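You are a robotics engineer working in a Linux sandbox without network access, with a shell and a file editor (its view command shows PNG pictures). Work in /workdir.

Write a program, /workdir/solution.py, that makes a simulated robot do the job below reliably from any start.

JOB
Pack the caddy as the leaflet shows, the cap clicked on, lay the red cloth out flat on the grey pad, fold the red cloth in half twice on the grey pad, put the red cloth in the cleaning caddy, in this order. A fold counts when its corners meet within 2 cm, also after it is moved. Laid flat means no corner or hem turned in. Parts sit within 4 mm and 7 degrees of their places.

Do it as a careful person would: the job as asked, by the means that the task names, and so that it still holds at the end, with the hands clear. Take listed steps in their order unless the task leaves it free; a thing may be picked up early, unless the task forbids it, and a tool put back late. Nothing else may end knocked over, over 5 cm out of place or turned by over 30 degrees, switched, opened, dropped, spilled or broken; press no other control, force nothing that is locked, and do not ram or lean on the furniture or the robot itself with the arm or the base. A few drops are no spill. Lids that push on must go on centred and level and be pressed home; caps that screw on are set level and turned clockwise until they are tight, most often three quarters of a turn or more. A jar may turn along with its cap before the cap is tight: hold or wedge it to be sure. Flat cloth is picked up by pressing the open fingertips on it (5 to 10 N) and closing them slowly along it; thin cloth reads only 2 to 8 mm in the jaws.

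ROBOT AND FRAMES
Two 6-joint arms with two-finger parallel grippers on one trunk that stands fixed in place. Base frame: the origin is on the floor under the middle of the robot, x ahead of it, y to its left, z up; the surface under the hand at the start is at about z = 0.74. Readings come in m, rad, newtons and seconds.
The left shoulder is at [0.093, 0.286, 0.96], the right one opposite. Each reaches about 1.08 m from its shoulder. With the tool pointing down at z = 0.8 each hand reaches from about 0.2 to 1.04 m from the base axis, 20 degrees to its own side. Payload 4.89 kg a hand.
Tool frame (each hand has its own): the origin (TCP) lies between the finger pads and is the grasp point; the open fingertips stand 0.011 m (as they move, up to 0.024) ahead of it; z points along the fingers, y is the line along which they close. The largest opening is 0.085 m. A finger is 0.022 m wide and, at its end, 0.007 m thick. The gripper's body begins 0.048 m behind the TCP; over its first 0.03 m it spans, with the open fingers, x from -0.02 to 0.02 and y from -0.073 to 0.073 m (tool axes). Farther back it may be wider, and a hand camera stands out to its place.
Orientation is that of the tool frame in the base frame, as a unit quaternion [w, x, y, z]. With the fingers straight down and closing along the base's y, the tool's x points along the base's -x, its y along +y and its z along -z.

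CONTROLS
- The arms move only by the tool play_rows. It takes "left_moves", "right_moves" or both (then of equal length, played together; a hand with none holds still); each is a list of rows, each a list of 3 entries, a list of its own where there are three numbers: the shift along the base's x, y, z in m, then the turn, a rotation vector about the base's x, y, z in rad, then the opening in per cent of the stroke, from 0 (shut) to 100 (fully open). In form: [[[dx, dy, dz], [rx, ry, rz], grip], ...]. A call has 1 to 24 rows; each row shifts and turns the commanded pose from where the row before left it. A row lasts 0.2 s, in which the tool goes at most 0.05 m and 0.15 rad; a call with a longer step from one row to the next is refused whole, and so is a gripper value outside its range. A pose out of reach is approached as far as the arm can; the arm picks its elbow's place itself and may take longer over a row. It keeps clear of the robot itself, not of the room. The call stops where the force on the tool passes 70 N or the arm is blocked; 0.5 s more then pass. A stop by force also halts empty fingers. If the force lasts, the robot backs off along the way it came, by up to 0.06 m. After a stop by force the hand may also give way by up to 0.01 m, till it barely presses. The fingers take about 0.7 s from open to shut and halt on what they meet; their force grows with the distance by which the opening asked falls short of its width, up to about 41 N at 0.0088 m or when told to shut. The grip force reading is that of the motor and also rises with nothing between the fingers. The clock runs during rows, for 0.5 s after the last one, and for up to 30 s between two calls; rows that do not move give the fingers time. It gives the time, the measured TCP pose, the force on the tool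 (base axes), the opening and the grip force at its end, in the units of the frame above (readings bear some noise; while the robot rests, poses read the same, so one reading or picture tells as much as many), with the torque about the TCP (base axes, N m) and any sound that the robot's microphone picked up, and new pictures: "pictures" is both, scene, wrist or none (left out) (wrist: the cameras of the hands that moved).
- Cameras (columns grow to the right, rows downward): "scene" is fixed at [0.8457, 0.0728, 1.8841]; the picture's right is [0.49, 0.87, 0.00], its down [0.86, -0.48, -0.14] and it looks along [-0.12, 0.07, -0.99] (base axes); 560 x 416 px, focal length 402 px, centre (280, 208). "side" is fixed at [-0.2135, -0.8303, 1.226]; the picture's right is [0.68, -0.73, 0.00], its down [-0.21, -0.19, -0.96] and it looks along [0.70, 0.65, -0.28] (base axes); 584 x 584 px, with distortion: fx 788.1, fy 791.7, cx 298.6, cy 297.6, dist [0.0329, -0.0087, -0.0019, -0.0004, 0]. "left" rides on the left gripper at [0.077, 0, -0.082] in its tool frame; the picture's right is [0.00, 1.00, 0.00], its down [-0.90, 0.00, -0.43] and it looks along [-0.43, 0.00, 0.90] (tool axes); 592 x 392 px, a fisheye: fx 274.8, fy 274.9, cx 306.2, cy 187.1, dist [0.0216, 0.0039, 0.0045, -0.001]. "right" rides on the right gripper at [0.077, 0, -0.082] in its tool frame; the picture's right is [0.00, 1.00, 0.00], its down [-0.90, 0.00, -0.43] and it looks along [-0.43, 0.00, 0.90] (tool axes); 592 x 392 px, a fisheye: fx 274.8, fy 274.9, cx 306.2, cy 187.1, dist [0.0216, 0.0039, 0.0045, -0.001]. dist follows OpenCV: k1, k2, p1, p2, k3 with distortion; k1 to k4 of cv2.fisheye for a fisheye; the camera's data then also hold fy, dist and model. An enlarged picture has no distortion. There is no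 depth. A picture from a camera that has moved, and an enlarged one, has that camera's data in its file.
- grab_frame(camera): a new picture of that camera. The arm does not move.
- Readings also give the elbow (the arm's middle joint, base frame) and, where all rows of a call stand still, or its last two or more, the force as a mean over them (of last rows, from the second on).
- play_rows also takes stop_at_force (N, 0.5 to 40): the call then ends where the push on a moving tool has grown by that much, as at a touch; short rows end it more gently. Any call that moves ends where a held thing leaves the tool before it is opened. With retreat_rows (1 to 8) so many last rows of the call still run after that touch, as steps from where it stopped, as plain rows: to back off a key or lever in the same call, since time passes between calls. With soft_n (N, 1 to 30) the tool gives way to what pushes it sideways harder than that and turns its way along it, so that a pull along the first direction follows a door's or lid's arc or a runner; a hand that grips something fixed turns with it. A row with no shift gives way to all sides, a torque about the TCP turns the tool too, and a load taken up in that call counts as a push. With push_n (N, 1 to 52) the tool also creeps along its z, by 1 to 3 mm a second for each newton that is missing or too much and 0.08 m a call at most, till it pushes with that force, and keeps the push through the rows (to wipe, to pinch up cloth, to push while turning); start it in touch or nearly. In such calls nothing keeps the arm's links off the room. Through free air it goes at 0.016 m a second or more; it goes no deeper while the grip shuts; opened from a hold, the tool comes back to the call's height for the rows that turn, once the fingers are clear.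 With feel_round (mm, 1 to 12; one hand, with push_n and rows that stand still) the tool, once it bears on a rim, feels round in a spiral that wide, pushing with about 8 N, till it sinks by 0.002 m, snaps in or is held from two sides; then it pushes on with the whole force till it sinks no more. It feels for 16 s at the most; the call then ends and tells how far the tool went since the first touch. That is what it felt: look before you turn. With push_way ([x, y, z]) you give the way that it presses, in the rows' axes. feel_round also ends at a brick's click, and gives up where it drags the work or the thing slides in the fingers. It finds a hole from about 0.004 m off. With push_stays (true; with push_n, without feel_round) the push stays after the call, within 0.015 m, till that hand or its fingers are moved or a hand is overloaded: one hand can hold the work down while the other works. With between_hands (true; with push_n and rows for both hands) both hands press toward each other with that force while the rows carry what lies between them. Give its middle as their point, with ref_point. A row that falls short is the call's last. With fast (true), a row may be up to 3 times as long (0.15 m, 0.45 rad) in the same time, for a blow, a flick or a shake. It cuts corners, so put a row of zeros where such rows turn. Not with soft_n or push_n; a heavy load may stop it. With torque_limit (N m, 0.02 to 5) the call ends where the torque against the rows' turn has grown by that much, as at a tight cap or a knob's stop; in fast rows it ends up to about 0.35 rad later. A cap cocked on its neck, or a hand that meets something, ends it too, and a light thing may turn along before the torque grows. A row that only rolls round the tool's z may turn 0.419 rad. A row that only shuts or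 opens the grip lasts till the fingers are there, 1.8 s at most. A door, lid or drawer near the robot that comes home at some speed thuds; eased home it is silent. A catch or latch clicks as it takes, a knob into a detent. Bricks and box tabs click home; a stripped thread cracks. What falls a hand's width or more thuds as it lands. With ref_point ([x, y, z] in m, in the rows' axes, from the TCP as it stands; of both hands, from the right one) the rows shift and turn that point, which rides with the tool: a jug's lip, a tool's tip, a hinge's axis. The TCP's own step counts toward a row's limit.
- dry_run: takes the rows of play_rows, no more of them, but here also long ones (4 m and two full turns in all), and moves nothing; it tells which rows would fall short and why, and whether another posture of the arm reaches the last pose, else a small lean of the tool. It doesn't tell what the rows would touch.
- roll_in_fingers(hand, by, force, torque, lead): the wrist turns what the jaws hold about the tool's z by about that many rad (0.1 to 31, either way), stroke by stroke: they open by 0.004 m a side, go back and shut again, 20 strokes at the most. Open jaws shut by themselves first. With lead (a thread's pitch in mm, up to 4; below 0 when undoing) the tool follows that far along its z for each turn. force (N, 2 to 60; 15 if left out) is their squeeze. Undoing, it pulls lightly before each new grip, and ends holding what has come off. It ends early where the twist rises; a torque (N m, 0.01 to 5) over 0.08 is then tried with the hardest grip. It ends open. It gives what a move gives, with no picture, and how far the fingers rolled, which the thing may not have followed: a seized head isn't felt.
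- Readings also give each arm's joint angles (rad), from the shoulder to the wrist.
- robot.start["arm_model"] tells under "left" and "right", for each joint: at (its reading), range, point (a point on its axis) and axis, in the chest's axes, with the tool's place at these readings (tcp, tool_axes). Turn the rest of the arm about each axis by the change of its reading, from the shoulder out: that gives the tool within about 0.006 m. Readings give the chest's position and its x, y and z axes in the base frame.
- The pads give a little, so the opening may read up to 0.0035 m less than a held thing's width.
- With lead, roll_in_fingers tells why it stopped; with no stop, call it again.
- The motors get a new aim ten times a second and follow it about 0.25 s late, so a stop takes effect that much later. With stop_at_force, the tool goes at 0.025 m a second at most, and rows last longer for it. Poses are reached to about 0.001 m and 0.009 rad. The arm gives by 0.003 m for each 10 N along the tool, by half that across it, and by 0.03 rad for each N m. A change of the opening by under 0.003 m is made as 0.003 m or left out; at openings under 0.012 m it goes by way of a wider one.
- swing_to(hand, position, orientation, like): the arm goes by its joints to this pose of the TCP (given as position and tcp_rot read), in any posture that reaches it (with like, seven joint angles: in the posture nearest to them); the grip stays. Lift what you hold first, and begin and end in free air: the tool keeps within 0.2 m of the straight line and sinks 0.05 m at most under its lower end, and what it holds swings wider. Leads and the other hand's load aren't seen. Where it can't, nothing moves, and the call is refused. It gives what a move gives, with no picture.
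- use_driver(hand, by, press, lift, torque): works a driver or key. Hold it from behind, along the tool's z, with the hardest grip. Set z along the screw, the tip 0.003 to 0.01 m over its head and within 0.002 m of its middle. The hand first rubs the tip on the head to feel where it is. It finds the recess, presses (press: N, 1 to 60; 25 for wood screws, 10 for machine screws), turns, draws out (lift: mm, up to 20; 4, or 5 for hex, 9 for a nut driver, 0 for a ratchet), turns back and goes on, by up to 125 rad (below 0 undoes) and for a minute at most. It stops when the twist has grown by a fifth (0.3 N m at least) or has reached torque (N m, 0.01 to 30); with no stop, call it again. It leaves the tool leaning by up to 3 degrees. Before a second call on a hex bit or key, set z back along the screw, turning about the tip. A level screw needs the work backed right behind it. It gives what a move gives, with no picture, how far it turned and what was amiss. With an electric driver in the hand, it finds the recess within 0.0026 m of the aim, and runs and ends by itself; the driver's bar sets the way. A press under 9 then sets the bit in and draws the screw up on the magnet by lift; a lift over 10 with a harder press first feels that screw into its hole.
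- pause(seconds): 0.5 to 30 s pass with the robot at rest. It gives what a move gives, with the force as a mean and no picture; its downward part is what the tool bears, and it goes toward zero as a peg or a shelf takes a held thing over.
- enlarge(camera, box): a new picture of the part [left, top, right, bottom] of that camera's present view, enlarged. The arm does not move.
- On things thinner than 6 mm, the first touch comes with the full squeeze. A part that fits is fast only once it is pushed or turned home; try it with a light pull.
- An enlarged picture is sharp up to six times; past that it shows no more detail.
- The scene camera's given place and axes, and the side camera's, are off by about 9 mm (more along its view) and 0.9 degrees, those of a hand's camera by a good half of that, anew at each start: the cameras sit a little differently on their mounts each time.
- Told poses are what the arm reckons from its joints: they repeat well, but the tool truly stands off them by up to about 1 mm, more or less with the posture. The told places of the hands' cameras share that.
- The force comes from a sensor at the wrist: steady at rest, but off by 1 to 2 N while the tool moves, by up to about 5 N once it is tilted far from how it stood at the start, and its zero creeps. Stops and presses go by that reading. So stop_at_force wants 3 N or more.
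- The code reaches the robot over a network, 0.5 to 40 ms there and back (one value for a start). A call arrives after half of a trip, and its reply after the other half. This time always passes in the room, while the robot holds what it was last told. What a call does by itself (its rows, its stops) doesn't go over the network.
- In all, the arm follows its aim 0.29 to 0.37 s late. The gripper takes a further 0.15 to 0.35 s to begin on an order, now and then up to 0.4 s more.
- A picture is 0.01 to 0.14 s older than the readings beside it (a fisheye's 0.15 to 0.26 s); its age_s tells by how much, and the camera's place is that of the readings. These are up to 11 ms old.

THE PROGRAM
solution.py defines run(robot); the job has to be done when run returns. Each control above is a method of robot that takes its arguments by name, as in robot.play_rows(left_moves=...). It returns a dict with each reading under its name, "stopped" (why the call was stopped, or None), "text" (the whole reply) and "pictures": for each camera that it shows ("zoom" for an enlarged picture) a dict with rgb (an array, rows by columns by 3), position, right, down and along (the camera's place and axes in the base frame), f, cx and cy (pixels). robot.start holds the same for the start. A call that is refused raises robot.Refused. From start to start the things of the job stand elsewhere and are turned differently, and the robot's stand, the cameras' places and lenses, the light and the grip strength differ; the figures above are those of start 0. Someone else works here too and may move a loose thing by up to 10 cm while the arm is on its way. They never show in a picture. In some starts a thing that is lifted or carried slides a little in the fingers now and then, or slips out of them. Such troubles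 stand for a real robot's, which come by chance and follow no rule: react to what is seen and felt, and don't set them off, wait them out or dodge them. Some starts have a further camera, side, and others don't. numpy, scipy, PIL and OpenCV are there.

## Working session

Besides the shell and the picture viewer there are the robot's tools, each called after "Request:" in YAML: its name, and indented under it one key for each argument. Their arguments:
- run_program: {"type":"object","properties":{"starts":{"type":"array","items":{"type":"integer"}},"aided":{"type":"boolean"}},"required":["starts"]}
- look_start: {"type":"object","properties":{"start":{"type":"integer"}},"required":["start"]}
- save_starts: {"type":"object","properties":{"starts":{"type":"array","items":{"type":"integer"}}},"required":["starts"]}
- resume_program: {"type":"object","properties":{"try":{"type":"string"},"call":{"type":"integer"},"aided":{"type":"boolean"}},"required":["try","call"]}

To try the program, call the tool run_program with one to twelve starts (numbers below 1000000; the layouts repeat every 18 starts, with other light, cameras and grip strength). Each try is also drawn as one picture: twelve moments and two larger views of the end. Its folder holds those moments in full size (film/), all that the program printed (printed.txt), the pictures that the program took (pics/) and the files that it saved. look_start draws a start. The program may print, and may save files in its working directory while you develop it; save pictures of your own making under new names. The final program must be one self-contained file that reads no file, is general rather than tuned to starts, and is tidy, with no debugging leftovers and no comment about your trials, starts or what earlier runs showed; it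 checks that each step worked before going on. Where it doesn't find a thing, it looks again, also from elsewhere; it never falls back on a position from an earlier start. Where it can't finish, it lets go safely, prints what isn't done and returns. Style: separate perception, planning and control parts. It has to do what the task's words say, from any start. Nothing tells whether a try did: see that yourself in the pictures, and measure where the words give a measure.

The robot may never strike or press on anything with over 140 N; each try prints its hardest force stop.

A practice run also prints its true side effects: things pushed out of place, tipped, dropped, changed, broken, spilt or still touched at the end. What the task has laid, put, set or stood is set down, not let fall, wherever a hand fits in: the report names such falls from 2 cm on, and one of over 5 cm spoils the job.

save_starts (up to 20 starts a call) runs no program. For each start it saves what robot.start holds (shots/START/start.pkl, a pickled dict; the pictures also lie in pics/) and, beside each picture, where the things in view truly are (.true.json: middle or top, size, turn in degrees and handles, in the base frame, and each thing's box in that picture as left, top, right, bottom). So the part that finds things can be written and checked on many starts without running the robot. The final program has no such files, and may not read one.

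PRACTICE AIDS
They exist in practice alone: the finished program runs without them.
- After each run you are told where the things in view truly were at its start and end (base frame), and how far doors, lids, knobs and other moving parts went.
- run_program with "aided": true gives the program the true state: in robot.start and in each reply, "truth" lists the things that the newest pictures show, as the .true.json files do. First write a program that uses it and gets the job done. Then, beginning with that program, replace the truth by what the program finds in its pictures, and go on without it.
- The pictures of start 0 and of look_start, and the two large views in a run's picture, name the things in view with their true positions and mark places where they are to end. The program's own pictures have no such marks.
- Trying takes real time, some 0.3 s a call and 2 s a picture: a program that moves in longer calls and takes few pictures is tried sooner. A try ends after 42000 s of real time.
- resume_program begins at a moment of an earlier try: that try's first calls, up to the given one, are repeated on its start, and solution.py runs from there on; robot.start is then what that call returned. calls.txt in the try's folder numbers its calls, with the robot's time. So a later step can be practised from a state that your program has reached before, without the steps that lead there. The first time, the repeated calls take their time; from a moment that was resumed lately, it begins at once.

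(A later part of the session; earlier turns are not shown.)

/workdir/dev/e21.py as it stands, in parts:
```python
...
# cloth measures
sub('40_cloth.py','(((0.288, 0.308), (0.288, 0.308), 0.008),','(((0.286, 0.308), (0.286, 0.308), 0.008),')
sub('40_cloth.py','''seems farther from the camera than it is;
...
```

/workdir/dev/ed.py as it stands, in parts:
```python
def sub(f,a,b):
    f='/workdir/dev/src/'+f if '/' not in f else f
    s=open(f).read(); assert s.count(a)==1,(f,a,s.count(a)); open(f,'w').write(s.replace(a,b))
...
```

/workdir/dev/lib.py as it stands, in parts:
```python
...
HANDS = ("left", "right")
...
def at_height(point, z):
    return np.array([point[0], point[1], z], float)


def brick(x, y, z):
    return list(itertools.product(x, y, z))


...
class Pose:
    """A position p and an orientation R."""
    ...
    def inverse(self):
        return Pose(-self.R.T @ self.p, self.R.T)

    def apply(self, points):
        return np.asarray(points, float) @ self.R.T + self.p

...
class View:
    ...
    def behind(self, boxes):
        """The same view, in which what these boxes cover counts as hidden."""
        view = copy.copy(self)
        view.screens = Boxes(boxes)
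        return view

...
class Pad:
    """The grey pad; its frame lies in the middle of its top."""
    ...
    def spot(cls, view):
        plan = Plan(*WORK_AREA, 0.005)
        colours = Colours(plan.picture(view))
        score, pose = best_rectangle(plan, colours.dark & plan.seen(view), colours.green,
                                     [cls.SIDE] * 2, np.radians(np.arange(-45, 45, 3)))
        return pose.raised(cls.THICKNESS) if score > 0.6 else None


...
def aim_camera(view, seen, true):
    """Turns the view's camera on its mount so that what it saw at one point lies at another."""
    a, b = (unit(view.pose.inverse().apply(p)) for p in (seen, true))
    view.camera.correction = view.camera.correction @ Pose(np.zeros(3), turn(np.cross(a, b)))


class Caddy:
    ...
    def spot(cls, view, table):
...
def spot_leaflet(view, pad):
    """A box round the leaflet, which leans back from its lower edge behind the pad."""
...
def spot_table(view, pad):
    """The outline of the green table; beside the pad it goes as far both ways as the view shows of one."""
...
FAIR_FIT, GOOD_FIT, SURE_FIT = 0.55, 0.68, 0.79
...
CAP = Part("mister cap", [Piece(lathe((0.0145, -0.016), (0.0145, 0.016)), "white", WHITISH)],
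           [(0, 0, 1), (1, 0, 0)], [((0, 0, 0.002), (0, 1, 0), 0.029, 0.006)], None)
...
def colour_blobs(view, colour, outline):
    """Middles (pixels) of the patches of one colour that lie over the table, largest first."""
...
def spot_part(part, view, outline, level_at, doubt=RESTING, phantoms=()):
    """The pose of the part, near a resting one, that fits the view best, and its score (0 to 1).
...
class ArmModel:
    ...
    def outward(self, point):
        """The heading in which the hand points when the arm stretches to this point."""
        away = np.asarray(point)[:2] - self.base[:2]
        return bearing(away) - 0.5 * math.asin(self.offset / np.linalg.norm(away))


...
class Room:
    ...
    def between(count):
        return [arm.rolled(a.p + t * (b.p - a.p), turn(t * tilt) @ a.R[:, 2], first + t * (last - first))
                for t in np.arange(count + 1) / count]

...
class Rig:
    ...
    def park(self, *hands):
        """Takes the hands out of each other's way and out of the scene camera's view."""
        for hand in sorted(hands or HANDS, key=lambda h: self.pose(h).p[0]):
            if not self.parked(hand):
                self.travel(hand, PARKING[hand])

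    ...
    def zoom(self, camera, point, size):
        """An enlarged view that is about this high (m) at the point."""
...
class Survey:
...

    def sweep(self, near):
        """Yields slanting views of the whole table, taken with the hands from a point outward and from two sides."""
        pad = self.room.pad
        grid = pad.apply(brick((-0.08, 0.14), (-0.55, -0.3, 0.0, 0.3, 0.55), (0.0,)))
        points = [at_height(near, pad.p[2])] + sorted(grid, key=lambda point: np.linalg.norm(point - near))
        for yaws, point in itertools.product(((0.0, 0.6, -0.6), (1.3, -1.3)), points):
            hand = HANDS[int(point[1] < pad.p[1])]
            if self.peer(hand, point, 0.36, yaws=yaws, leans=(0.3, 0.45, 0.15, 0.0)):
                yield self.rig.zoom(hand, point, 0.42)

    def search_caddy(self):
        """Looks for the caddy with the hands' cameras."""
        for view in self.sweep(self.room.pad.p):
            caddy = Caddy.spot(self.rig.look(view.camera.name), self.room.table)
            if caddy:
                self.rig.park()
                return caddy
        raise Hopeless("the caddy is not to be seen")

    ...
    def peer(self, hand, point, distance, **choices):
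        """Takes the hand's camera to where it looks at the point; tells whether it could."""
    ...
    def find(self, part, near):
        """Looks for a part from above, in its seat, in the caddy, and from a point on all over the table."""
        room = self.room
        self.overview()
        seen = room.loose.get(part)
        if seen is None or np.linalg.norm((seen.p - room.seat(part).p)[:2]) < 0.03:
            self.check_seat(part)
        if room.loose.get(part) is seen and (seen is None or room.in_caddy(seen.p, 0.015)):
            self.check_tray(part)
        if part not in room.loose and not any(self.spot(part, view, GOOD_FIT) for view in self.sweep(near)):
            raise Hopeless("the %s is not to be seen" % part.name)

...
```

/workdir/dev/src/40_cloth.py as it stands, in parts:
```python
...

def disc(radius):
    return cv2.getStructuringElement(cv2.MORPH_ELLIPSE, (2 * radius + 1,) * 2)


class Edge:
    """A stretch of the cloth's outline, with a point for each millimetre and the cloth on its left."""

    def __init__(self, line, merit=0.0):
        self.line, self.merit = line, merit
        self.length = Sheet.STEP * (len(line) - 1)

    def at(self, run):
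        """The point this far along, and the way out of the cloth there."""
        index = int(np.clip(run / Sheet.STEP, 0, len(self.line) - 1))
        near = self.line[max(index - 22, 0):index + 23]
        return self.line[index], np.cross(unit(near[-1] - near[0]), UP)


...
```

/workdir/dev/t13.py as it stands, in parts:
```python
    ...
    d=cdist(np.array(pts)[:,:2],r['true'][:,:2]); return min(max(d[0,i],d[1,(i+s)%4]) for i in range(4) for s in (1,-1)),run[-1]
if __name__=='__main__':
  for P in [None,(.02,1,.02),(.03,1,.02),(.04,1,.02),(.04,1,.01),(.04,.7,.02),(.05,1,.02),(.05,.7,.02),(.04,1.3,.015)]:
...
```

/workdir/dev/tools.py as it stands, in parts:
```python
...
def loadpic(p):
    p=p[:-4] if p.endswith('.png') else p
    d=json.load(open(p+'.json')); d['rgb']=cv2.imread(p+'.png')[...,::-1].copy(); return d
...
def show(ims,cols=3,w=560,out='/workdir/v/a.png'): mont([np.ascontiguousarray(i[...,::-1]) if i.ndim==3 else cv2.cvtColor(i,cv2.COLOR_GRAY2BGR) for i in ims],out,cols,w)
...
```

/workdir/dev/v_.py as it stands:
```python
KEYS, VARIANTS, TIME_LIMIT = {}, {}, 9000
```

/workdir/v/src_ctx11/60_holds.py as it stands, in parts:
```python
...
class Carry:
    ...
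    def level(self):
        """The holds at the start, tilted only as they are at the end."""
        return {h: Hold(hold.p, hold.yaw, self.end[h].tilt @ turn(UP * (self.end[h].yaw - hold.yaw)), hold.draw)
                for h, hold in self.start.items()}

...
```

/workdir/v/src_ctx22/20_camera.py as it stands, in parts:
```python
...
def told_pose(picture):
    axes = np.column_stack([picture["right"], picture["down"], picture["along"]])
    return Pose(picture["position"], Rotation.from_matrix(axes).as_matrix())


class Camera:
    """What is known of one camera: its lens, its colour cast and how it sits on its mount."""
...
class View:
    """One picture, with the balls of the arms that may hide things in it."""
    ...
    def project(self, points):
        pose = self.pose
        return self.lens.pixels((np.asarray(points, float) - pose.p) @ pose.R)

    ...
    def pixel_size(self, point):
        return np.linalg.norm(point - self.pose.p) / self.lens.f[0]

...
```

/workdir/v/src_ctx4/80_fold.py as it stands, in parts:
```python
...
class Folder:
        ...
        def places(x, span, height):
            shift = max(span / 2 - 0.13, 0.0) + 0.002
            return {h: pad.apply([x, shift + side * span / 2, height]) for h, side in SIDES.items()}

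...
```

View /workdir/v/a.png

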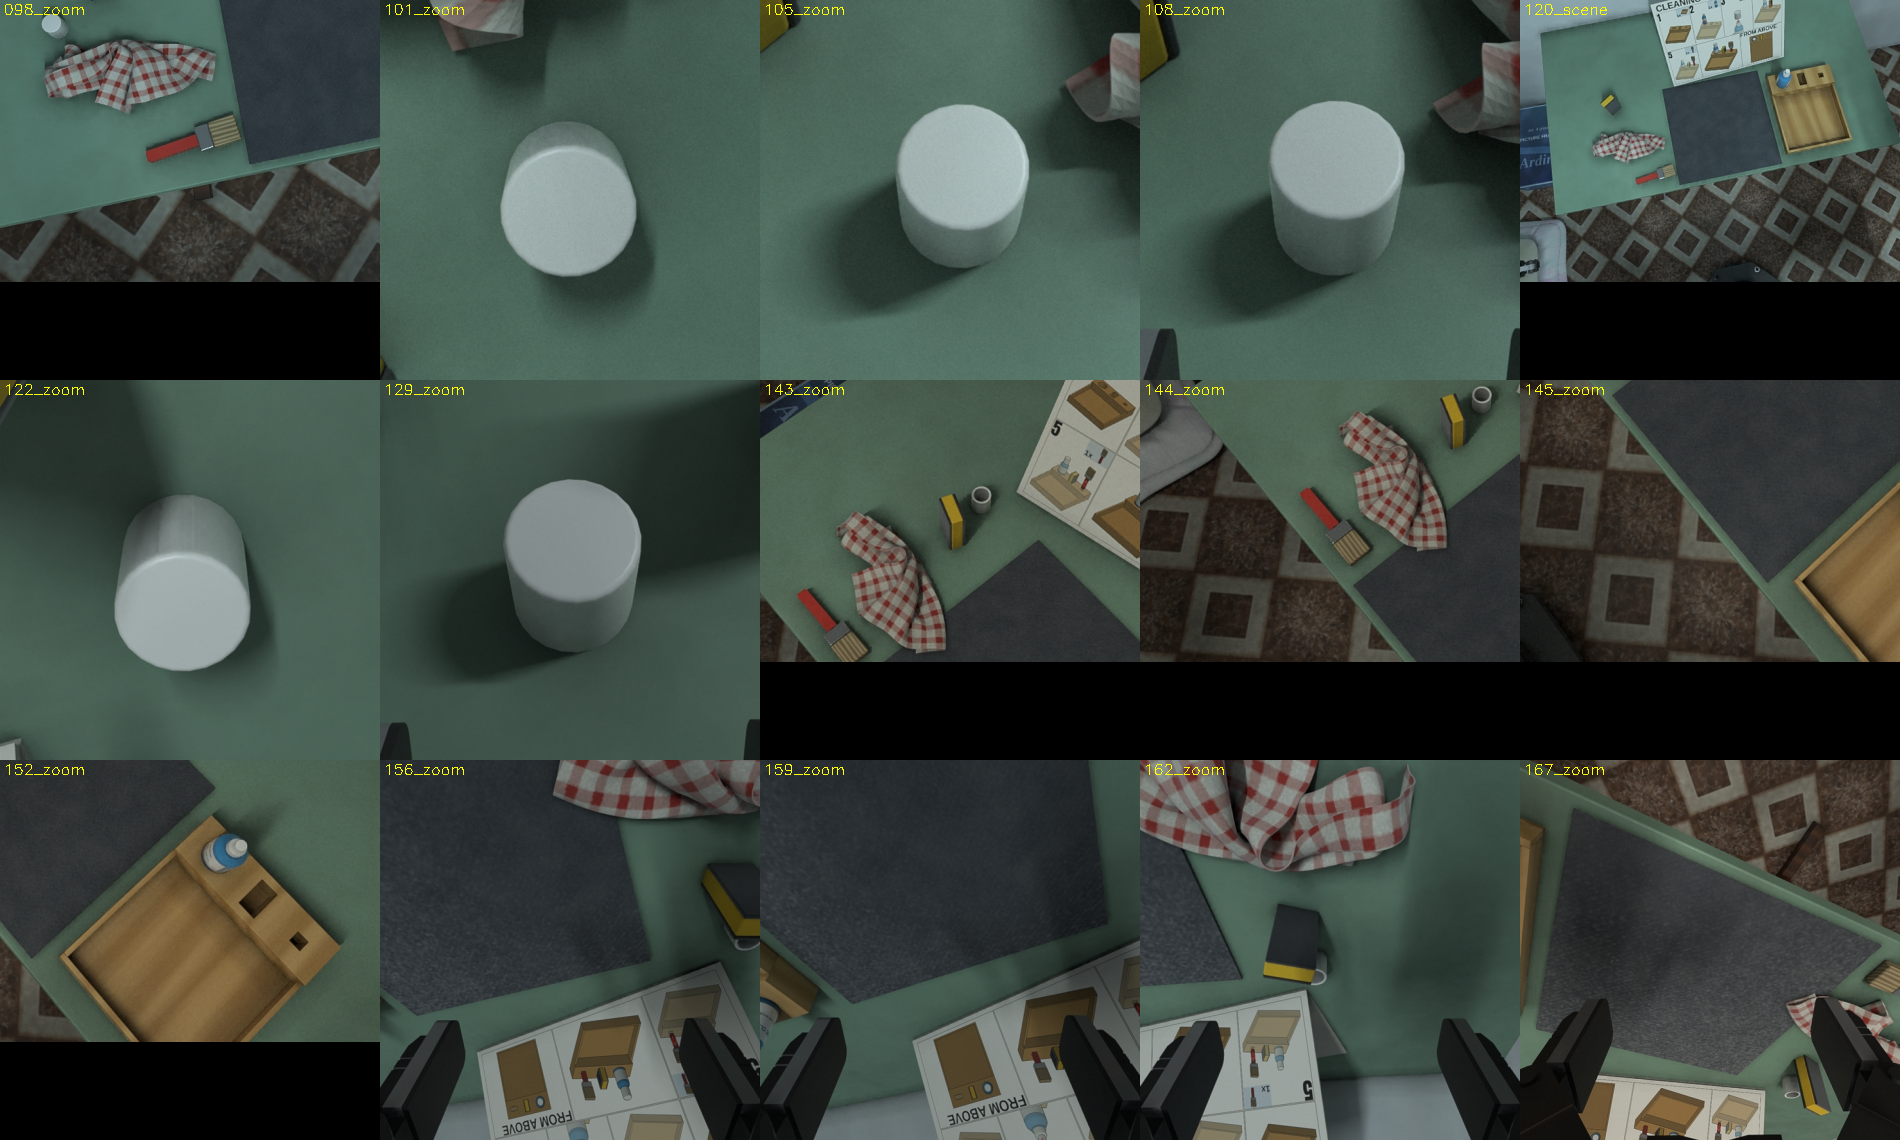

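```bash
cd /workdir/dev; cat > t16.py <<'E'
import re,glob
n=0
for fn in sorted(glob.glob('/workdir/runs/0*/log.txt')):
    L=open(fn).read().split('\n'); cp=''
    for i,l in enumerate(L):
        if l.startswith('CHECKPOINT'): cp=l.split()[1]
        if 'left the tool' in l and l.startswith('    t') and cp=='bottle':
            m=re.search(r'(t\S+) (\d+) .*?([lr]) (\[.*?\])',l); row=re.search(r'row (\d+)',l)[1]
            nxt=next((x for x in L[i:i+30] if x.strip().startswith('mister cap')),'')
            end=next((x[:50] for x in L[i:] if x.startswith(('CHECKPOINT','GIVING'))),'')
            print(fn[14:-8],m[1],m[3],m[4],'row',row,'/',m[2],'|',nxt.strip()[11:70],'|',end)
E
python3 t16.py; cat tools.py | head -60; grep -n "def calibrate" -A32 src/30_fixtures.py
```

```text
010_start13 t130.2 l [0.95   0.3577 0.8877] row 4 / 22 | err [ 2.2 -0.6  0.2] tilt 90.0/89 | CHECKPOINT cap t 232.6 pics 47 real 435
043_start39 t197.9 l [ 0.8783 -0.169   0.932 ] row 15 / 18 | err [-0.1 -0.8  0.5] tilt 90.0/89 | CHECKPOINT cap t 301.2 pics 54 real 583
049_start73 t236.8 l [ 0.8331 -0.0148  0.8305] row 14 / 18 | err [-1.4  1.9 -0.3] tilt 90.0/89 | CHECKPOINT cap t 308.5 pics 69 real 307
049_start76 t153.3 l [0.8728 0.1181 0.8768] row 12 / 22 |  | CHECKPOINT cap t 292.6 pics 52 real 277
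049_start83 t195.0 l [0.9    0.1169 0.8838] row 10 / 18 | left [0.894  0.1223 0.7597] [0.7194 0.0051 0.7582] 4.0 0.02 | CHECKPOINT cap t 344.0 pics 66 real 336
049_start85 t177.6 l [0.936  0.2508 0.9105] row 7 / 21 | err [ 2.7 -2.1  0.9] tilt 90.0/89 | CHECKPOINT cap t 255.9 pics 51 real 243
050_start97 t157.1 l [ 0.8707 -0.0119  0.8959] row 12 / 18 | err [-0.1  2.4  0.4] tilt 90.0/89 | CHECKPOINT cap t 311.9 pics 55 real 353
import sys,pickle,json,glob; sys.path.insert(0,'/workdir/dev')
from lib import *
from mont import mont
np.set_printoptions(precision=4, suppress=True, linewidth=150)
def loadpic(p):
    p=p[:-4] if p.endswith('.png') else p
    d=json.load(open(p+'.json')); d['rgb']=cv2.imread(p+'.png')[...,::-1].copy(); return d
def pic(r): return next(iter(r['pictures'].values()))
def DD(s): return pickle.load(open(f'/workdir/runs/008_start{s}/D.pkl','rb'))
def truth(reading, name, key='centre'):
    for t in reading.get('truth', []):
        if t['name'] == name and key in t: return t
def show(ims,cols=3,w=560,out='/workdir/v/a.png'): mont([np.ascontiguousarray(i[...,::-1]) if i.ndim==3 else cv2.cvtColor(i,cv2.COLOR_GRAY2BGR) for i in ims],out,cols,w)
class FakeRig:
    def __init__(s,start):
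        s.arms={h:ArmModel(start['arm_model'][h],np.array(start['chest position'])) for h in HANDS}
        s.cams={n:Camera(n,p,s.pose(start,n) if n in HANDS else None) for n,p in start['pictures'].items()}
    def pose(s,r,h):
        w,x,y,z=r[h+'_tcp_rot']; return Pose(r[h+'_position'],Rotation.from_quat([x,y,z,w]).as_matrix())
    def view(s,cam,r,gap=0.085):
        p=pic(r) if 'pictures' in r else r
        if cam in HANDS:
            tool=told_pose(p)@s.cams[cam].mount.inverse(); b=hand_balls(gap); b=b[b[:,0]<0.05]
            return View(s.cams[cam],p,np.column_stack([tool.apply(b[:,:3]),b[:,3]+0.002]))
        return View(s.cams[cam],p)
def draw(view,pose,edges,im=None,col=(255,0,255),k=1):
    im=np.clip(view.rgb*1.3,0,255).astype(np.uint8) if im is None else im
    if im.shape[1]==view.rgb.shape[1] and k>1: im=cv2.resize(im,None,fx=k,fy=k,interpolation=cv2.INTER_CUBIC)
    P=pose.apply(edges.points); P=P[view.shows(P)]
    for u in view.project(P): cv2.circle(im,tuple((((u+0.5)*k-0.5)*16).astype(int)),14,col,-1,cv2.LINE_AA,4)
    return im
def calib(s):
    D=DD(s); R=FakeRig(D['start'])
    views=[R.view(h,D[h+k]) for h in HANDS for k in '01234' if h+k in D]
    pad=Pad.spot(R.view('right',D['right3']))
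    p,sh=calibrate(pad,views,0.05)
    sc=R.view('scene',D['scene']); aim_camera(sc,Pad.spot(sc).p,p.p)
    p,sh2=calibrate(p,[R.view('scene',D['scene_pad'])],1e-5)
    return D,R,p,sh+sh2,views,pad
48:def calibrate(pad, views, pad_doubt, height_doubt=1e-5):
49-    """Fits the pad's pose, and the way each camera sits on its mount, to views of the pad.
50-
51-    Returns the pose and, for each view, the share of the pad's outline that fits."""
52-    cameras = list({v.camera.name: v.camera for v in views}.values())
53-    before = {c.name: c.correction for c in cameras}
54-    doubt = np.concatenate([[pad_doubt, pad_doubt, height_doubt, 4 * pad_doubt]] + [
55-        [0.004] * 3 + [0.008] * 3 if c.name in HANDS else [0.01] * 3 + [0.02] * 3 for c in cameras])
56-
57-    def unpack(x):
58-        return (pad.nudged(np.array([x[0], x[1], x[2], 0, 0, x[3]])),
59-                {c.name: before[c.name].nudged(x[4 + 6 * i:10 + 6 * i])
60-                 for i, c in enumerate(cameras)})
61-
62-    def misses(x):
63-        pose, corrections = unpack(x)
64-        return np.concatenate([m.misses(pose, m.view.told @ corrections[m.view.camera.name])
65-                               for m in matches])
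66-
67-    x, pose = np.zeros(len(doubt)), pad
68-    for reach in (0.022, 0.014, 0.008, 0.004, 0.003):
69-        matches = [Matches(v, pose, Pad.edges(pose.inverse().apply(v.pose.p)), reach) for v in views]
70-        x = solve(misses, doubt, x, 0.4 * reach)
71-        pose, corrections = unpack(x)
72-        for camera in cameras:
73-            camera.correction = corrections[camera.name]
74-    return pose, [(np.abs(m.misses(pose)) < 0.0012).sum() / max(m.tried, 1) for m in matches]
75-
76-
77-def aim_camera(view, seen, true):
78-    """Turns the view's camera on its mount so that what it saw at one point lies at another."""
79-    a, b = (unit(view.pose.inverse().apply(p)) for p in (seen, true))
80-    view.camera.correction = view.camera.correction @ Pose(np.zeros(3), turn(np.cross(a, b)))
```

```bash
cd /workdir/dev; python3 - <<'E'
import re,glob
for fn in sorted(glob.glob('/workdir/runs/0*/log.txt')):
    L=open(fn).read().split('\n'); cp=''
    for i,l in enumerate(L):
        if l.startswith('CHECKPOINT'): cp=l.split()[1]
        if 'left the tool' in l and l.startswith('    t') and cp in('begin','bottle'):
            m=re.search(r'(t\S+) (\d+) .*?([lr]) (\[.*?\])',l)
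            nxt=next((x for x in L[i:i+90] if re.match(r'\s*(\S+ )?mister (cap|bottle) (left|right)',x)),'')
            print(fn[14:-8],cp,m[3],m[4],'|',nxt.strip()[:100])
E
cat > t17.py <<'E'
from tools import *
def replay(run):
    """camera and room of an unaided run, from its first pictures"""
    P=sorted(glob.glob(run+'/pics/*.png')); cams={}
    for n in ('scene','left','right'):
        p=loadpic(next(x for x in P if x.endswith('_%s.png'%n)))
        cams[n]=Camera(n,p,told_pose(p)@Pose([0.077,0,-0.082],np.array([[0,-.9,-.43],[1,0,0],[0,-.43,.9]])/[1,.9974,.9974]).inverse() if n in HANDS else None)
    return P,cams
if __name__=='__main__':
    run='/workdir/runs/051_start111'; P,cams=replay(run); pad=Pose([0.78,-0.035,0.744])
    sc=View(cams['scene'],loadpic(run+'/pics/141_scene.png')); aim_camera(sc,Pad.spot(sc).p,pad.p); sc=View(cams['scene'],loadpic(run+'/pics/141_scene.png')); outline=spot_table(sc,pad)
    ims=[]
    for k,c in (('141_scene','scene'),('143_zoom','scene'),('167_zoom','left'),('162_zoom','left')):
        v=View(cams[c],loadpic(run+'/pics/%s.png'%k)); u=v.project(np.array([[0.931,0.244,0.76]]))[0].astype(int); h=int(0.05/v.pixel_size(np.array([0.931,0.244,0.76])))
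        C=v.colours; g=np.median(C.level[C.green]); w=(slice(max(u[1]-h,0),u[1]+h),slice(max(u[0]-h,0),u[0]+h))
        print(k,'ground',g,'max level',C.level[w].max()/g, spot_part(CAP,v,outline,lambda p:0.74)[1])
        for im in (np.clip(v.rgb*1.6,0,255).astype(np.uint8),C.grey.astype(np.uint8)*255,C.white.astype(np.uint8)*255): ims.append(cv2.resize(im[w],(300,300),interpolation=cv2.INTER_NEAREST))
    show(ims,6,300)
E
python3 t17.py; sed -n '/^class Camera/,/^class Colours/p' src/20_camera.py; grep -n "\.white\|\.dark\|\.grey\|WHITISH\b" src/*.py | cut -c1-170
```

```text
010_start13 bottle l [0.95   0.3577 0.8877] | mister cap left [0.9752 0.3484 0.7542] [ 0.6811 -0.0156  0.7582] 3.0 0.029 0.008
013_start12 begin r [ 0.8717 -0.2716  0.9034] | 
026_start0 begin l [0.9338 0.2017 0.8027] | 
027_start3 begin l [0.6312 0.109  0.8041] | 
027_start4 begin l [0.6206 0.1642 0.8099] | 
030_start11 begin l [0.8982 0.1098 0.8781] | mister bottle left [0.8531 0.2988 0.7613] [ 0.8733 -0.1777  0.8118] 5.9 0.042 -0.001
031_start13 begin r [ 0.8635 -0.0928  0.8823] | mister bottle right [ 0.8667 -0.0996  0.7652] [ 0.8747 -0.2787  0.8122] 3.5 0.042 0.013
043_start39 begin l [0.9365 0.3437 0.8623] | mister bottle left [0.937 0.344 0.803] [0.6796 0.0046 0.807 ] 2.4 0.042 0.019
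043_start39 bottle l [ 0.8783 -0.169   0.932 ] | mister cap left [0.8418 0.069  0.7585] [0.6796 0.0046 0.7585] 2.8 0.029 0.008
047_start36 begin l [0.9393 0.3254 0.8616] | mister bottle left [0.9456 0.3245 0.803 ] [ 0.8749 -0.2278  0.8105] 3.4 0.042 0.019
047_start39 begin l [0.8079 0.0601 0.8837] | mister bottle left [0.9157 0.1815 0.7608] [ 0.7196 -0.0154  0.7648] 4.0 0.042 0.013
047_start44 begin r [ 0.876  -0.274   0.9087] | 
047_start44 begin r [ 0.9483 -0.1071  0.815 ] | mister bottle right [ 0.9495 -0.0889  0.7649] [ 0.8759 -0.2794  0.8116] 3.6 0.042 0.013
047_start46 begin l [ 0.8727 -0.2285  0.898 ] | mister bottle right [ 0.9442 -0.213   0.7613] [ 0.7192 -0.0052  0.7653] 3.5 0.042 0.019
047_start46 begin r [ 0.7099 -0.011   0.8142] | mister bottle right [ 0.8115 -0.0691  0.7674] [ 0.7192 -0.0052  0.7653] 2.3 0.042 0.019
048_start57 begin r [ 0.8654 -0.205   0.9043] | mister bottle right [ 0.9138 -0.1507  0.7645] [ 0.7212 -0.0149  0.7645] 2.6 0.042 0.013
049_start73 begin r [ 0.8192 -0.417   0.9158] | mister bottle right [ 0.7927 -0.446   0.7792] [ 0.8756 -0.3771  0.8098] 3.8 0.042 0.019
049_start73 bottle l [ 0.8331 -0.0148  0.8305] | mister cap right [0.8566 0.0298 0.7577] [ 0.8756 -0.3772  0.8627] 4.4 0.029 0.003
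049_start76 bottle l [0.8728 0.1181 0.8768] | spot mister cap left 0.62 [0.8895 0.3321 0.7561]
049_start83 begin l [0.8913 0.0352 0.8813] | mister bottle left [0.8241 0.1745 0.7647] [ 0.8739 -0.1772  0.81  ] 3.5 0.042 0.013
049_start83 bottle l [0.9    0.1169 0.8838] | spot mister cap left 0.88 [0.8944 0.122  0.7597]
049_start85 begin r [0.8463 0.1893 0.8638] | mister bottle right [0.8477 0.1901 0.8034] [ 0.8728 -0.2788  0.8119] 2.6 0.042 0.019
049_start85 bottle l [0.936  0.2508 0.9105] | mister cap left [0.939  0.4305 0.7549] [ 0.8728 -0.2788  0.865 ] 4.8 0.029 -0.001
050_start94 begin l [ 0.8816 -0.1928  0.9053] | mister bottle right [ 0.9304 -0.0757  0.8063] [ 0.874  -0.2278  0.81  ] 2.4 0.042 0.019
050_start97 bottle l [ 0.8707 -0.0119  0.8959] | mister cap left [0.8176 0.2178 0.7544] [ 0.8757 -0.2254  0.862 ] 5.3 0.029 0.003
050_start98 begin l [0.8015 0.0361 0.8812] | mister bottle right [0.8727 0.0899 0.8072] [ 0.875  -0.2771  0.8121] 2.5 0.042 0.019
141_scene ground 86.5396 max level 1.3752334 0.48591355963643107
143_zoom ground 83.72784 max level 1.7637196 0.7007190635451506
167_zoom ground 91.2978 max level 1.8570188 0.5673025502752499
162_zoom ground 70.69364 max level 2.2109249 0.5715727625642639
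class Camera:
    """What is known of one camera: its lens, its colour cast and how it sits on its mount."""

    def __init__(self, name, picture, tool=None):
        self.name = name
        self.lens = Lens(picture)
        self.gains = colour_gains(picture["rgb"])
        self.mount = told_pose(picture) if tool is None else tool.inverse() @ told_pose(picture)
        self.correction = Pose(np.zeros(3))


class View:
    """One picture, with the balls of the arms that may hide things in it."""

    def __init__(self, camera, picture, blockers=None):
        self.camera = camera
        self.lens = Lens(picture)
        self.told = told_pose(picture)
        self.rgb = picture["rgb"].astype(np.float32) * camera.gains
        self.blockers = np.zeros((0, 4)) if blockers is None else blockers
        self.screens = Boxes([])
        self.colours = Colours(cv2.GaussianBlur(self.rgb, (0, 0), 1.0))

    def behind(self, boxes):
        """The same view, in which what these boxes cover counts as hidden."""
        view = copy.copy(self)
        view.screens = Boxes(boxes)
        return view

    def seen_from(self, frame):
        """The same view, with its camera and the arms given in this frame."""
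        view, inverse = self.behind([]), frame.inverse()
        view.told = inverse @ self.told
        view.blockers = np.column_stack([inverse.apply(self.blockers[:, :3]), self.blockers[:, 3]])
        return view

    @property
    def pose(self):
        return self.told @ self.camera.correction

    def project(self, points):
        pose = self.pose
        return self.lens.pixels((np.asarray(points, float) - pose.p) @ pose.R)

    def rays(self, pixels):
        return self.lens.rays(pixels) @ self.pose.R.T

    def on_level(self, pixels, z):
        """Where the pixels' rays meet the level plane at height z."""
        rays, eye = self.rays(pixels), self.pose.p
        return eye + rays * ((z - eye[2]) / np.minimum(rays[..., 2], -1e-3))[..., None]

    def pixel_size(self, point):
        return np.linalg.norm(point - self.pose.p) / self.lens.f[0]

    def frames(self, points, margin=2.0):
        px = self.project(points)
        inside = ((px > margin) & (px < self.lens.size - 1 - margin)).all(-1)
        if self.lens.fisheye:
            inside &= np.linalg.norm(px - self.lens.centre, axis=-1) < 1.03 * self.lens.f[0]
        return inside

    def shows(self, points, margin=2.0):
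        """Which of the points lie in the picture and are not hidden."""
        points = np.asarray(points, float)
        eye = self.pose.p
        reach = np.linalg.norm(points - eye, axis=1)
        balls = self.blockers[:, :3] - eye
        along = (points - eye) / reach[:, None] @ balls.T
        hit = (((balls ** 2).sum(1) - along ** 2 < self.blockers[:, 3] ** 2)
               & (along > 0) & (along < reach[:, None]))
        return self.frames(points, margin) & ~hit.any(1) & ~self.screens.hide(eye, points)

    def sample(self, pixels, image=None):
        """The picture's values at a two-dimensional array of pixels."""
        pixels = np.asarray(pixels, np.float32)
        return cv2.remap(self.rgb if image is None else image, pixels[..., 0], pixels[..., 1],
                         cv2.INTER_LINEAR)


class Colours:
src/20_camera.py:157:        self.grey = (np.abs(red + 0.01) < 0.13) & (blue > -0.11) & (blue < 0.25)
src/20_camera.py:159:        self.white = self.grey & (self.level > 1.05 * ground)
src/20_camera.py:160:        self.dark = self.grey & ~self.white
src/25_edges.py:13:WHITISH = (0.7, -0.2, 0.5)
src/30_fixtures.py:43:        score, pose = best_rectangle(plan, colours.dark & plan.seen(view), colours.green,
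src/30_fixtures.py:133:    white = colours.grey & (colours.level > 1.45 * np.median(colours.level[colours.green]))
src/35_parts.py:134:               Piece(lathe((0.011, 0.0366), (0.011, 0.0488)), "white", WHITISH, [-UP]),
src/35_parts.py:135:               Piece(lathe((0.0067, 0.0488), (0.0067, 0.063)), "white", WHITISH, [-UP])],
src/35_parts.py:137:CAP = Part("mister cap", [Piece(lathe((0.0145, -0.016), (0.0145, 0.016)), "white", WHITISH)],
```

View /workdir/v/a.png

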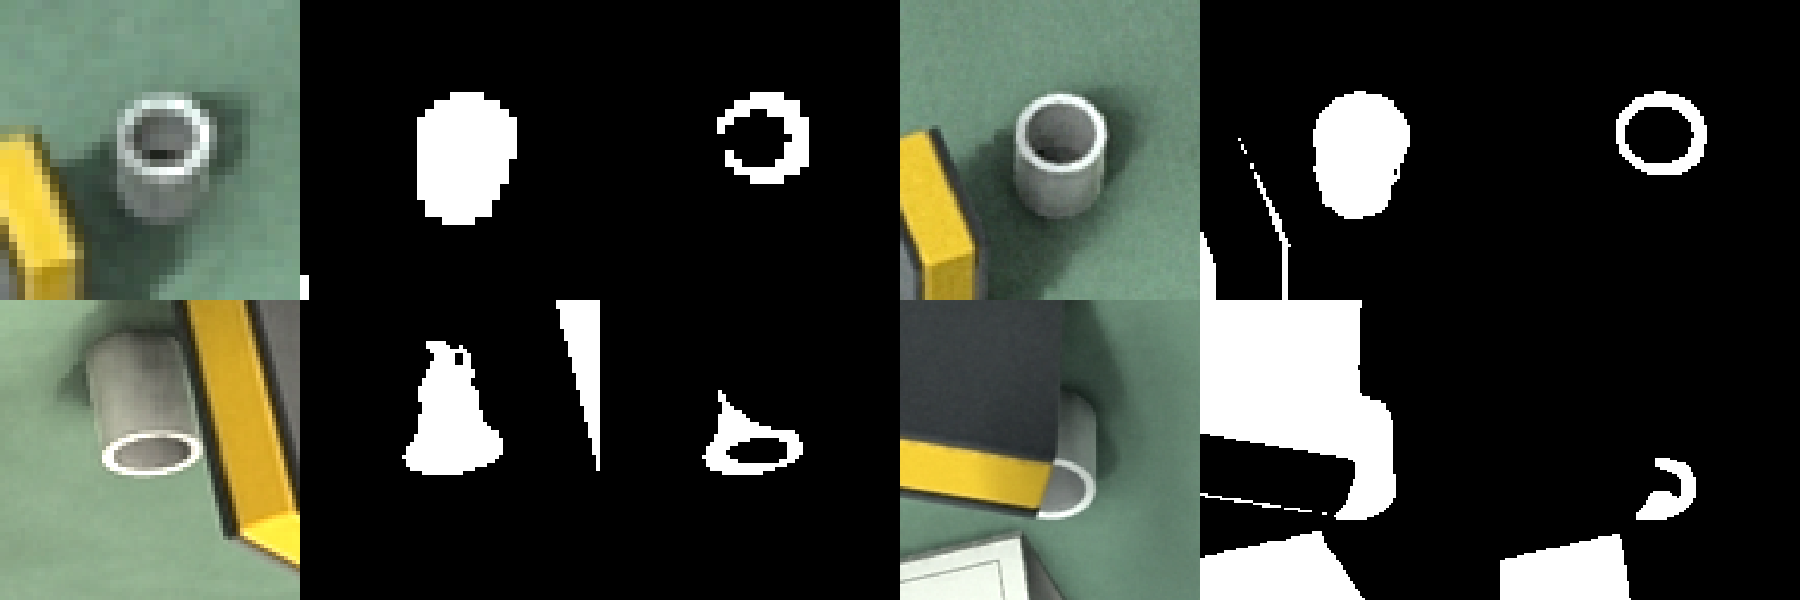

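```bash
cd /workdir/dev; cat t_parts.py; grep -n "def spot_heap" -A28 src/30_fixtures.py; python3 - <<'E'
from ed import *
sub('20_camera.py','''        self.white = self.grey & (self.level > 1.05 * ground)
''','''        bright = (self.grey & (self.level > 1.05 * ground)).astype(np.uint8)
        # The shady inside of a white rim counts as white too.
        self.white = self.grey & ndimage.binary_fill_holes(cv2.morphologyEx(bright, cv2.MORPH_CLOSE, disc(3)))
''')
sub('40_cloth.py','''def disc(radius):
    return cv2.getStructuringElement(cv2.MORPH_ELLIPSE, (2 * radius + 1,) * 2)


''','')
sub('20_camera.py','''class Colours:''','''def disc(radius):
    return cv2.getStructuringElement(cv2.MORPH_ELLIPSE, (2 * radius + 1,) * 2)


class Colours:''')
E
python3 build.py dbg.py v_.py; sed -i 's/print(k,.ground.*/v=v.behind([spot_leaflet(sc,pad)]); q,s=spot_part(CAP,v,outline,lambda p:0.74); print(k,len(colour_blobs(v,"white",outline)),q and (q.p,q.R[2]),s)/' t17.py; python3 t17.py
```

```text
from tools import *
import time
ims=[]
for s in (1,5,11,18,22,35):
    D,R,pad,sh,views,p0=calib(s); T=D['start']
    print(s,(pad.p-truth(T,'grey pad','top')['top'])*1000,np.round(sh,2))
    sc=R.view('scene',D['scene']); cad=Caddy.spot(sc,pad.p[2]-0.004); c0=np.array(truth(T,'cleaning caddy','top')['top'])+[0.031,0,-0.006]
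    c2,q=Caddy.refine(cad,[R.view('right',D['cad0'])],0.01) if 'cad0' in D else (cad,0)
    lf=spot_leaflet(sc,pad)
    print('  caddy',(cad.p-c0)*1000,(c2.p-c0)*1000,round(q,2),round(bearing(c2.R[:,0]),3),'leaflet',(lf.pose@Pose([-0.05,0,-0.16])).p,lf.half[1].round(2))
    v=R.view('scene',D['scene_parts']); im=None
    for part in PARTS:
        t0=time.time(); pose,sc_=spot_part(part,v,lambda p:pad.p[2]-0.004); dt=time.time()-t0
        t=truth(T,part.name); out=f'  {part.name:14s} {sc_:.2f} {dt:.1f}s {(pose.p-t["centre"])*1000 if pose else None} up {pose.R[2].round(1) if pose else None}'
        if pose: im=draw(v,pose,part.edges(pose.inverse().apply(v.pose.p)),im)
        for k in '01':
            if part.name+k in D:
                w=R.view('left',D[part.name+k]); p2,s2=spot_part(part,w,lambda p:pad.p[2]-0.004)
                out+=f' | {s2:.2f} {((p2.p-t["centre"])*1000).round(1) if p2 else None}'
                if s==18 and k=='0' and p2: ims.append(draw(w,p2,part.edges(p2.inverse().apply(w.pose.p))))
        print(out)
    if s in (18,35) and im is not None: ims.append(im)
show(ims,3,560)
171:def spot_heap(view, table, outline):
172-    """A box round the cloth, however it lies."""
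173-    plan = Plan(at_height(WORK_AREA[0], table + 0.015), WORK_AREA[1], 0.005)
174-    pink = Colours(plan.picture(view)).rosy & plan.seen(view) & within(outline, plan.points, -0.01)
175-    labels, _ = ndimage.label(cv2.morphologyEx(pink.astype(np.uint8), cv2.MORPH_CLOSE, np.ones((7, 7))))
176-    sizes = np.bincount(labels.ravel(), minlength=2)[1:]
177-    if sizes.max() * plan.step ** 2 < 0.003:
178-        return None
179-    cells = np.argwhere(labels == 1 + sizes.argmax())[:, ::-1].astype(np.float32)
180-    middle, size, angle = cv2.minAreaRect(cells)
181-    return Box(Pose(at_height(plan.point(middle), table + 0.03), turn(UP * math.radians(angle))),
182-               np.append(np.array(size) * plan.step, 0.06))
3447 lines
141_scene 10 (array([0.7484, 0.2371, 0.7545]), array([1., 0., 0.])) 0.4822039172615779
143_zoom 2 (array([0.9332, 0.2436, 0.756 ]), array([0., 0., 1.])) 0.8784431137724551
167_zoom 1 (array([ 1.0405, -0.0066,  0.7545]), array([1., 0., 0.])) 0.518690112130479
162_zoom 13 (array([0.9982, 0.2026, 0.7545]), array([1., 0., 0.])) 0.4648322147651007
```

View /workdir/v/a.png

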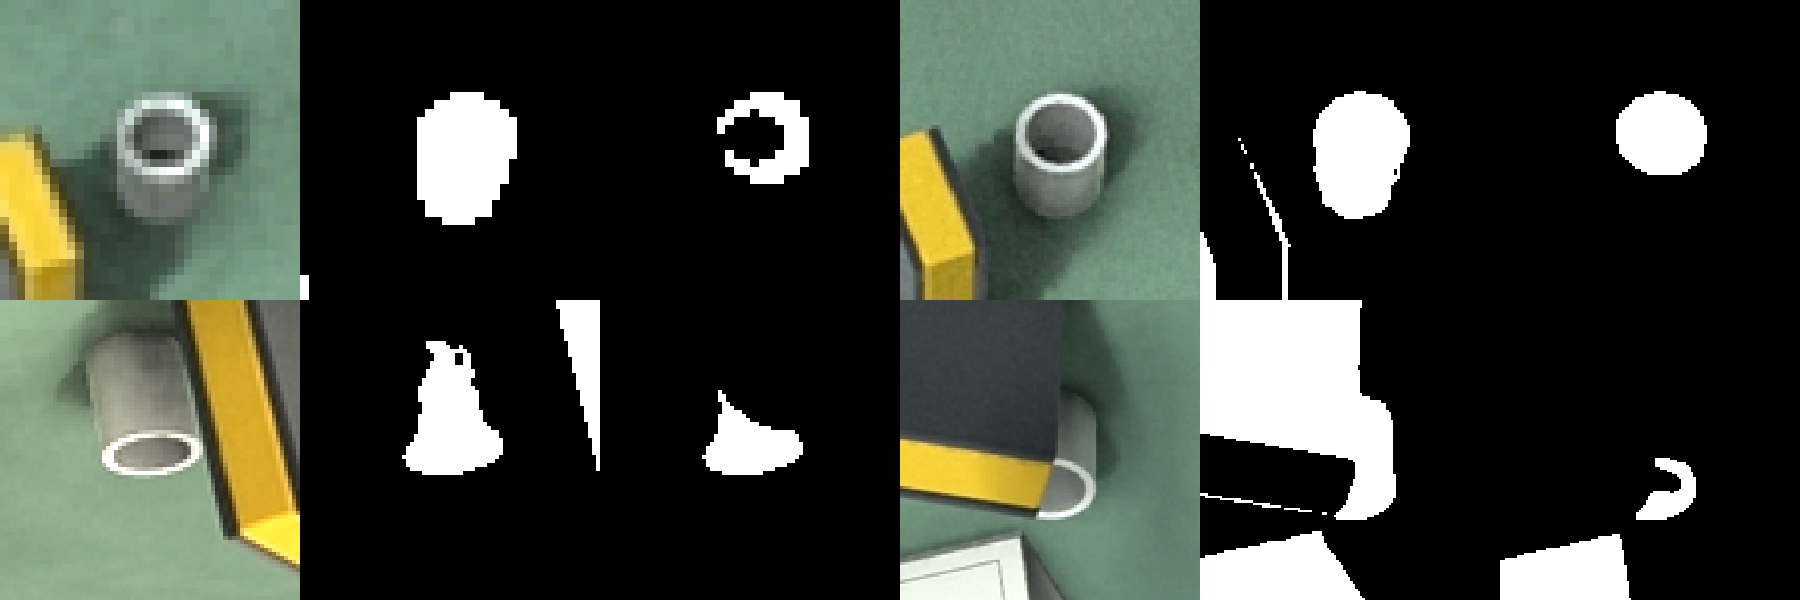

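```bash
cd /workdir/dev; python3 - <<'E'
from ed import *
sub('20_camera.py','''        bright = (self.grey & (self.level > 1.05 * ground)).astype(np.uint8)
        # The shady inside of a white rim counts as white too.
        self.white = self.grey & ndimage.binary_fill_holes(cv2.morphologyEx(bright, cv2.MORPH_CLOSE, disc(3)))
''','''        # The shady inside of a white rim counts as white too.
        self.white = self.grey & ndimage.binary_fill_holes(self.grey & (self.level > 1.05 * ground))
''')
sub('20_camera.py','''def disc(radius):
    return cv2.getStructuringElement(cv2.MORPH_ELLIPSE, (2 * radius + 1,) * 2)


''','')
sub('40_cloth.py','''class Edge:''','''def disc(radius):
    return cv2.getStructuringElement(cv2.MORPH_ELLIPSE, (2 * radius + 1,) * 2)


class Edge:''')
between('72_survey.py','''    def sweep(self, near):''','''    def search_caddy(''','''    def places(self, near):
        """Points all over the table, from this one outward."""
        pad = self.room.pad
        grid = pad.apply(brick((-0.08, 0.14), (-0.55, -0.3, 0.0, 0.3, 0.55), (0.0,)))
        return [at_height(near, pad.p[2])] + sorted(grid, key=lambda point: np.linalg.norm(point - near))

    def scan(self, near):
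        """Yields enlarged views of the whole table from above."""
        self.rig.park()
        for point in self.places(near):
            yield self.rig.zoom("scene", point, 0.42)

    def sweep(self, near):
        """Yields slanting views of the whole table, taken with the hands from two sides."""
        for yaws, point in itertools.product(((0.0, 0.6, -0.6), (1.3, -1.3)), self.places(near)):
            hand = HANDS[int(point[1] < self.room.pad.p[1])]
            if self.peer(hand, point, 0.36, yaws=yaws, leans=(0.3, 0.45, 0.15, 0.0)):
                yield self.rig.zoom(hand, point, 0.42)

''')
sub('72_survey.py','''        if part not in room.loose and not any(self.spot(part, view, GOOD_FIT) for view in self.sweep(near)):
''','''        views = itertools.chain(self.scan(near), self.sweep(near))
        if part not in room.loose and not any(self.spot(part, view, GOOD_FIT) for view in views):
''')
E
python3 build.py dbg.py v_.py; python3 t17.py; cat > t18.py <<'E'
from tools import *
import lib
def old(C):
    g=np.median(C.level[C.green]); C.white=C.grey&(C.level>1.05*g); C.dark=C.grey&~C.white
for d in sorted(glob.glob('/workdir/runs/051_*')+glob.glob('/workdir/runs/050_*')):
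    fn=sorted(glob.glob(d+'/pics/*_scene.png')); cam=Camera('scene',loadpic(fn[0])); out=[]
    for f in fn[1:5]:
        v=View(cam,loadpic(f)); pad=Pad.spot(v); 
        if pad is None: out.append('nopad'); continue
        ol=spot_table(v,pad); w=v.behind([spot_leaflet(v,pad)]); a=colour_blobs(w,'white',ol); old(v.colours); b=colour_blobs(w,'white',ol)
        out.append('%d>%d%s'%(len(b),len(a),'' if not b or (a and np.linalg.norm(a[0]-b[0])<2) else '!'))
    print(d[14:],out)
E
python3 t18.py; cat mk.py; cat b_p.py | head -30
```

```text
3456 lines
141_scene 9 (array([0.7484, 0.2371, 0.7545]), array([1., 0., 0.])) 0.48591355963643107
143_zoom 2 (array([0.9332, 0.2436, 0.756 ]), array([0., 0., 1.])) 0.8784431137724551
167_zoom 1 (array([ 1.0405, -0.0066,  0.7545]), array([1., 0., 0.])) 0.518690112130479
162_zoom 13 (array([0.9982, 0.2026, 0.7545]), array([1., 0., 0.])) 0.4648322147651007
050_start101 ['13>13', '15>15', '15>15', '15>15']
050_start102 ['13>13', '15>15', '79>79', '18>18']
050_start104 ['9>9', '9>9', '10>10', '9>9']
050_start105 ['15>16', '15>15', '16>17', '16>16']
050_start107 ['5>5', '3>3', '6>6', '4>4']
050_start90 ['5>5', '5>5', '5>5', '4>4']
050_start91 ['12>11', '13>12', '15>15', '12>12']
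050_start93 ['6>6', '6>6', '10>10', '5>6']
050_start94 ['7>7', '7>7', '7>7', '15>15']
050_start95 ['9>9', '7>7', '13>12', '8>8']
050_start97 ['6>7', '6>6', '5>6', '6>6']
050_start98 ['11>11', '10>10', '11>11', '13>14']
051_start108 ['4>3', '4>3', '3>3', '3>2']
051_start109 ['5>5', '4>4', '5>5', '5>5']
051_start110 ['4>4', '4>3', '4>4', '3>3']
051_start111 ['12>11', '8>8', '15>15', '10>10']
051_start112 ['3>3', '3>3', '3>3', '4>4']
051_start113 ['5>5', '4>4', '6>7', '5>4']
051_start114 ['7>6', '5>4', '5>4', '6>5']
051_start115 ['12>12', '12>11', '11>10', '14>14']
051_start116 ['3>3', '3>3', '2>2', '1>1']
051_start117 ['8>8', '7>7', '7>7', '8>8']
051_start118 ['15>15', '13>13', '16>16', '13>13']
051_start119 ['14>14', '15>15', '15>15', '16>16']
"""mk.py run cp body.py : build a resumable test"""
import sys,pickle,subprocess
d=open(f'/workdir/runs/{sys.argv[1]}/cp_{sys.argv[2]}.pkl','rb').read()
body=open(sys.argv[3]).read()
open('/tmp/body.py','w').write('CP=%r\n'%d+'''
def run(robot):
    open('cp.pkl','wb').write(CP)
    try:
        room, rig, survey = resumed(robot, 'cp.pkl'); LIMIT[0] = 1e9
        body(rig, room, survey)
    except Exception:
        log(traceback.format_exc())
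'''+body)
subprocess.run(['python3','build.py','dbg.py','/tmp/body.py'])
X = dict(bite=0.072, gap=0.084, step=0.0026, most=0.12, force=10.0, stroke=0.012)
def rel(rig, tag, out):
    tc, o = true_corners(rig); p = rig.pose('right').apply([0, 0, 0.024]); side = np.cross(UP, out)
    log('  REL', tag, (1000 * (tc - p) @ np.array([out, side, UP]).T).round().astype(int).tolist() if len(tc) else '', 'gap %.1f' % (1000 * rig.gap('right')))
def body(rig, room, survey):
    f = Folder(rig, room, survey)
    quad = Quad(f.inspect()); spine = 0; pl = f.planner; caddy = room.caddy
    out, mid = quad.outs[spine], quad.midpoint(spine); side = np.cross(UP, out)
    log('X', X, mid, out)
    anchor = at_height(mid - X['bite'] * out, room.pad.p[2] + X['step'])
    def at(gap, rise=0.0):
        R = turn(min(math.asin(X['step'] / (gap + 0.007)), X['most']) * side) @ tool_axes(bearing(out) + math.pi / 2)
        c = R[:, 1] * np.sign(R[:, 1] @ out)
        return Pose(anchor + gap / 2 * c - finger_reach(gap) * R[:, 2] + rise * UP, R)
    g = X['gap']
    rig.travel('right', at(g, 0.04), g)
    rig.move({'right': at(g, 0.005)}, step=0.01, stop_at_force=5.0)
    f.press('right', X['force']); sink = rig.pose('right').p[2] - at(g).p[2]; log('  sink %.4f' % sink)
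    for a, b in ((g, 0.045), (0.045, 0.016)):
        gaps = np.linspace(a, b, 9)[1:]
        rig.play({'right': [at(q, sink - 0.0003) for i, q in enumerate(gaps)]}, {'right': gaps})
        tipshot(rig, ['right'], 'g%.0f' % (1000 * b), 0.015, 0.2); log('  ', balance(rig, 'right'), rig.gap('right'), (1000 * true_corners(rig)[0]).round().tolist())
    rig.play({'right': [at(0.009, sink)] * 8}, {'right': 0.0}); pinched(rig, ['right'])
    tipshot(rig, ['right'], 'shut', 0.015, 0.2); rel(rig, 'shut', out); log((1000 * true_corners(rig)[0]).round().tolist())
    second = Hold.of(rig.pose('right')); way = -caddy.R[:, 1]
    hang = {'right': second.shifted(0.135 * UP - 0.06 * out).tilted(-second.tilt)}
    f.carry(course({'right': second}, hang, 12, 0.7)); shot(rig, 'hang', rig.pose('right').p - 0.08 * UP); rel(rig, 'hang', out)
    end = {'right': Hold(caddy.apply(Caddy.TRAY_MIDDLE) + 0.022 * way + 0.005 * UP, bearing(way) + math.pi / 2)}
    carry = Carry(0, {'right': second}, end, way)
    holds = f.carry(course(hang, carry.hanging(end, 0.17, 0.125), 12))
```

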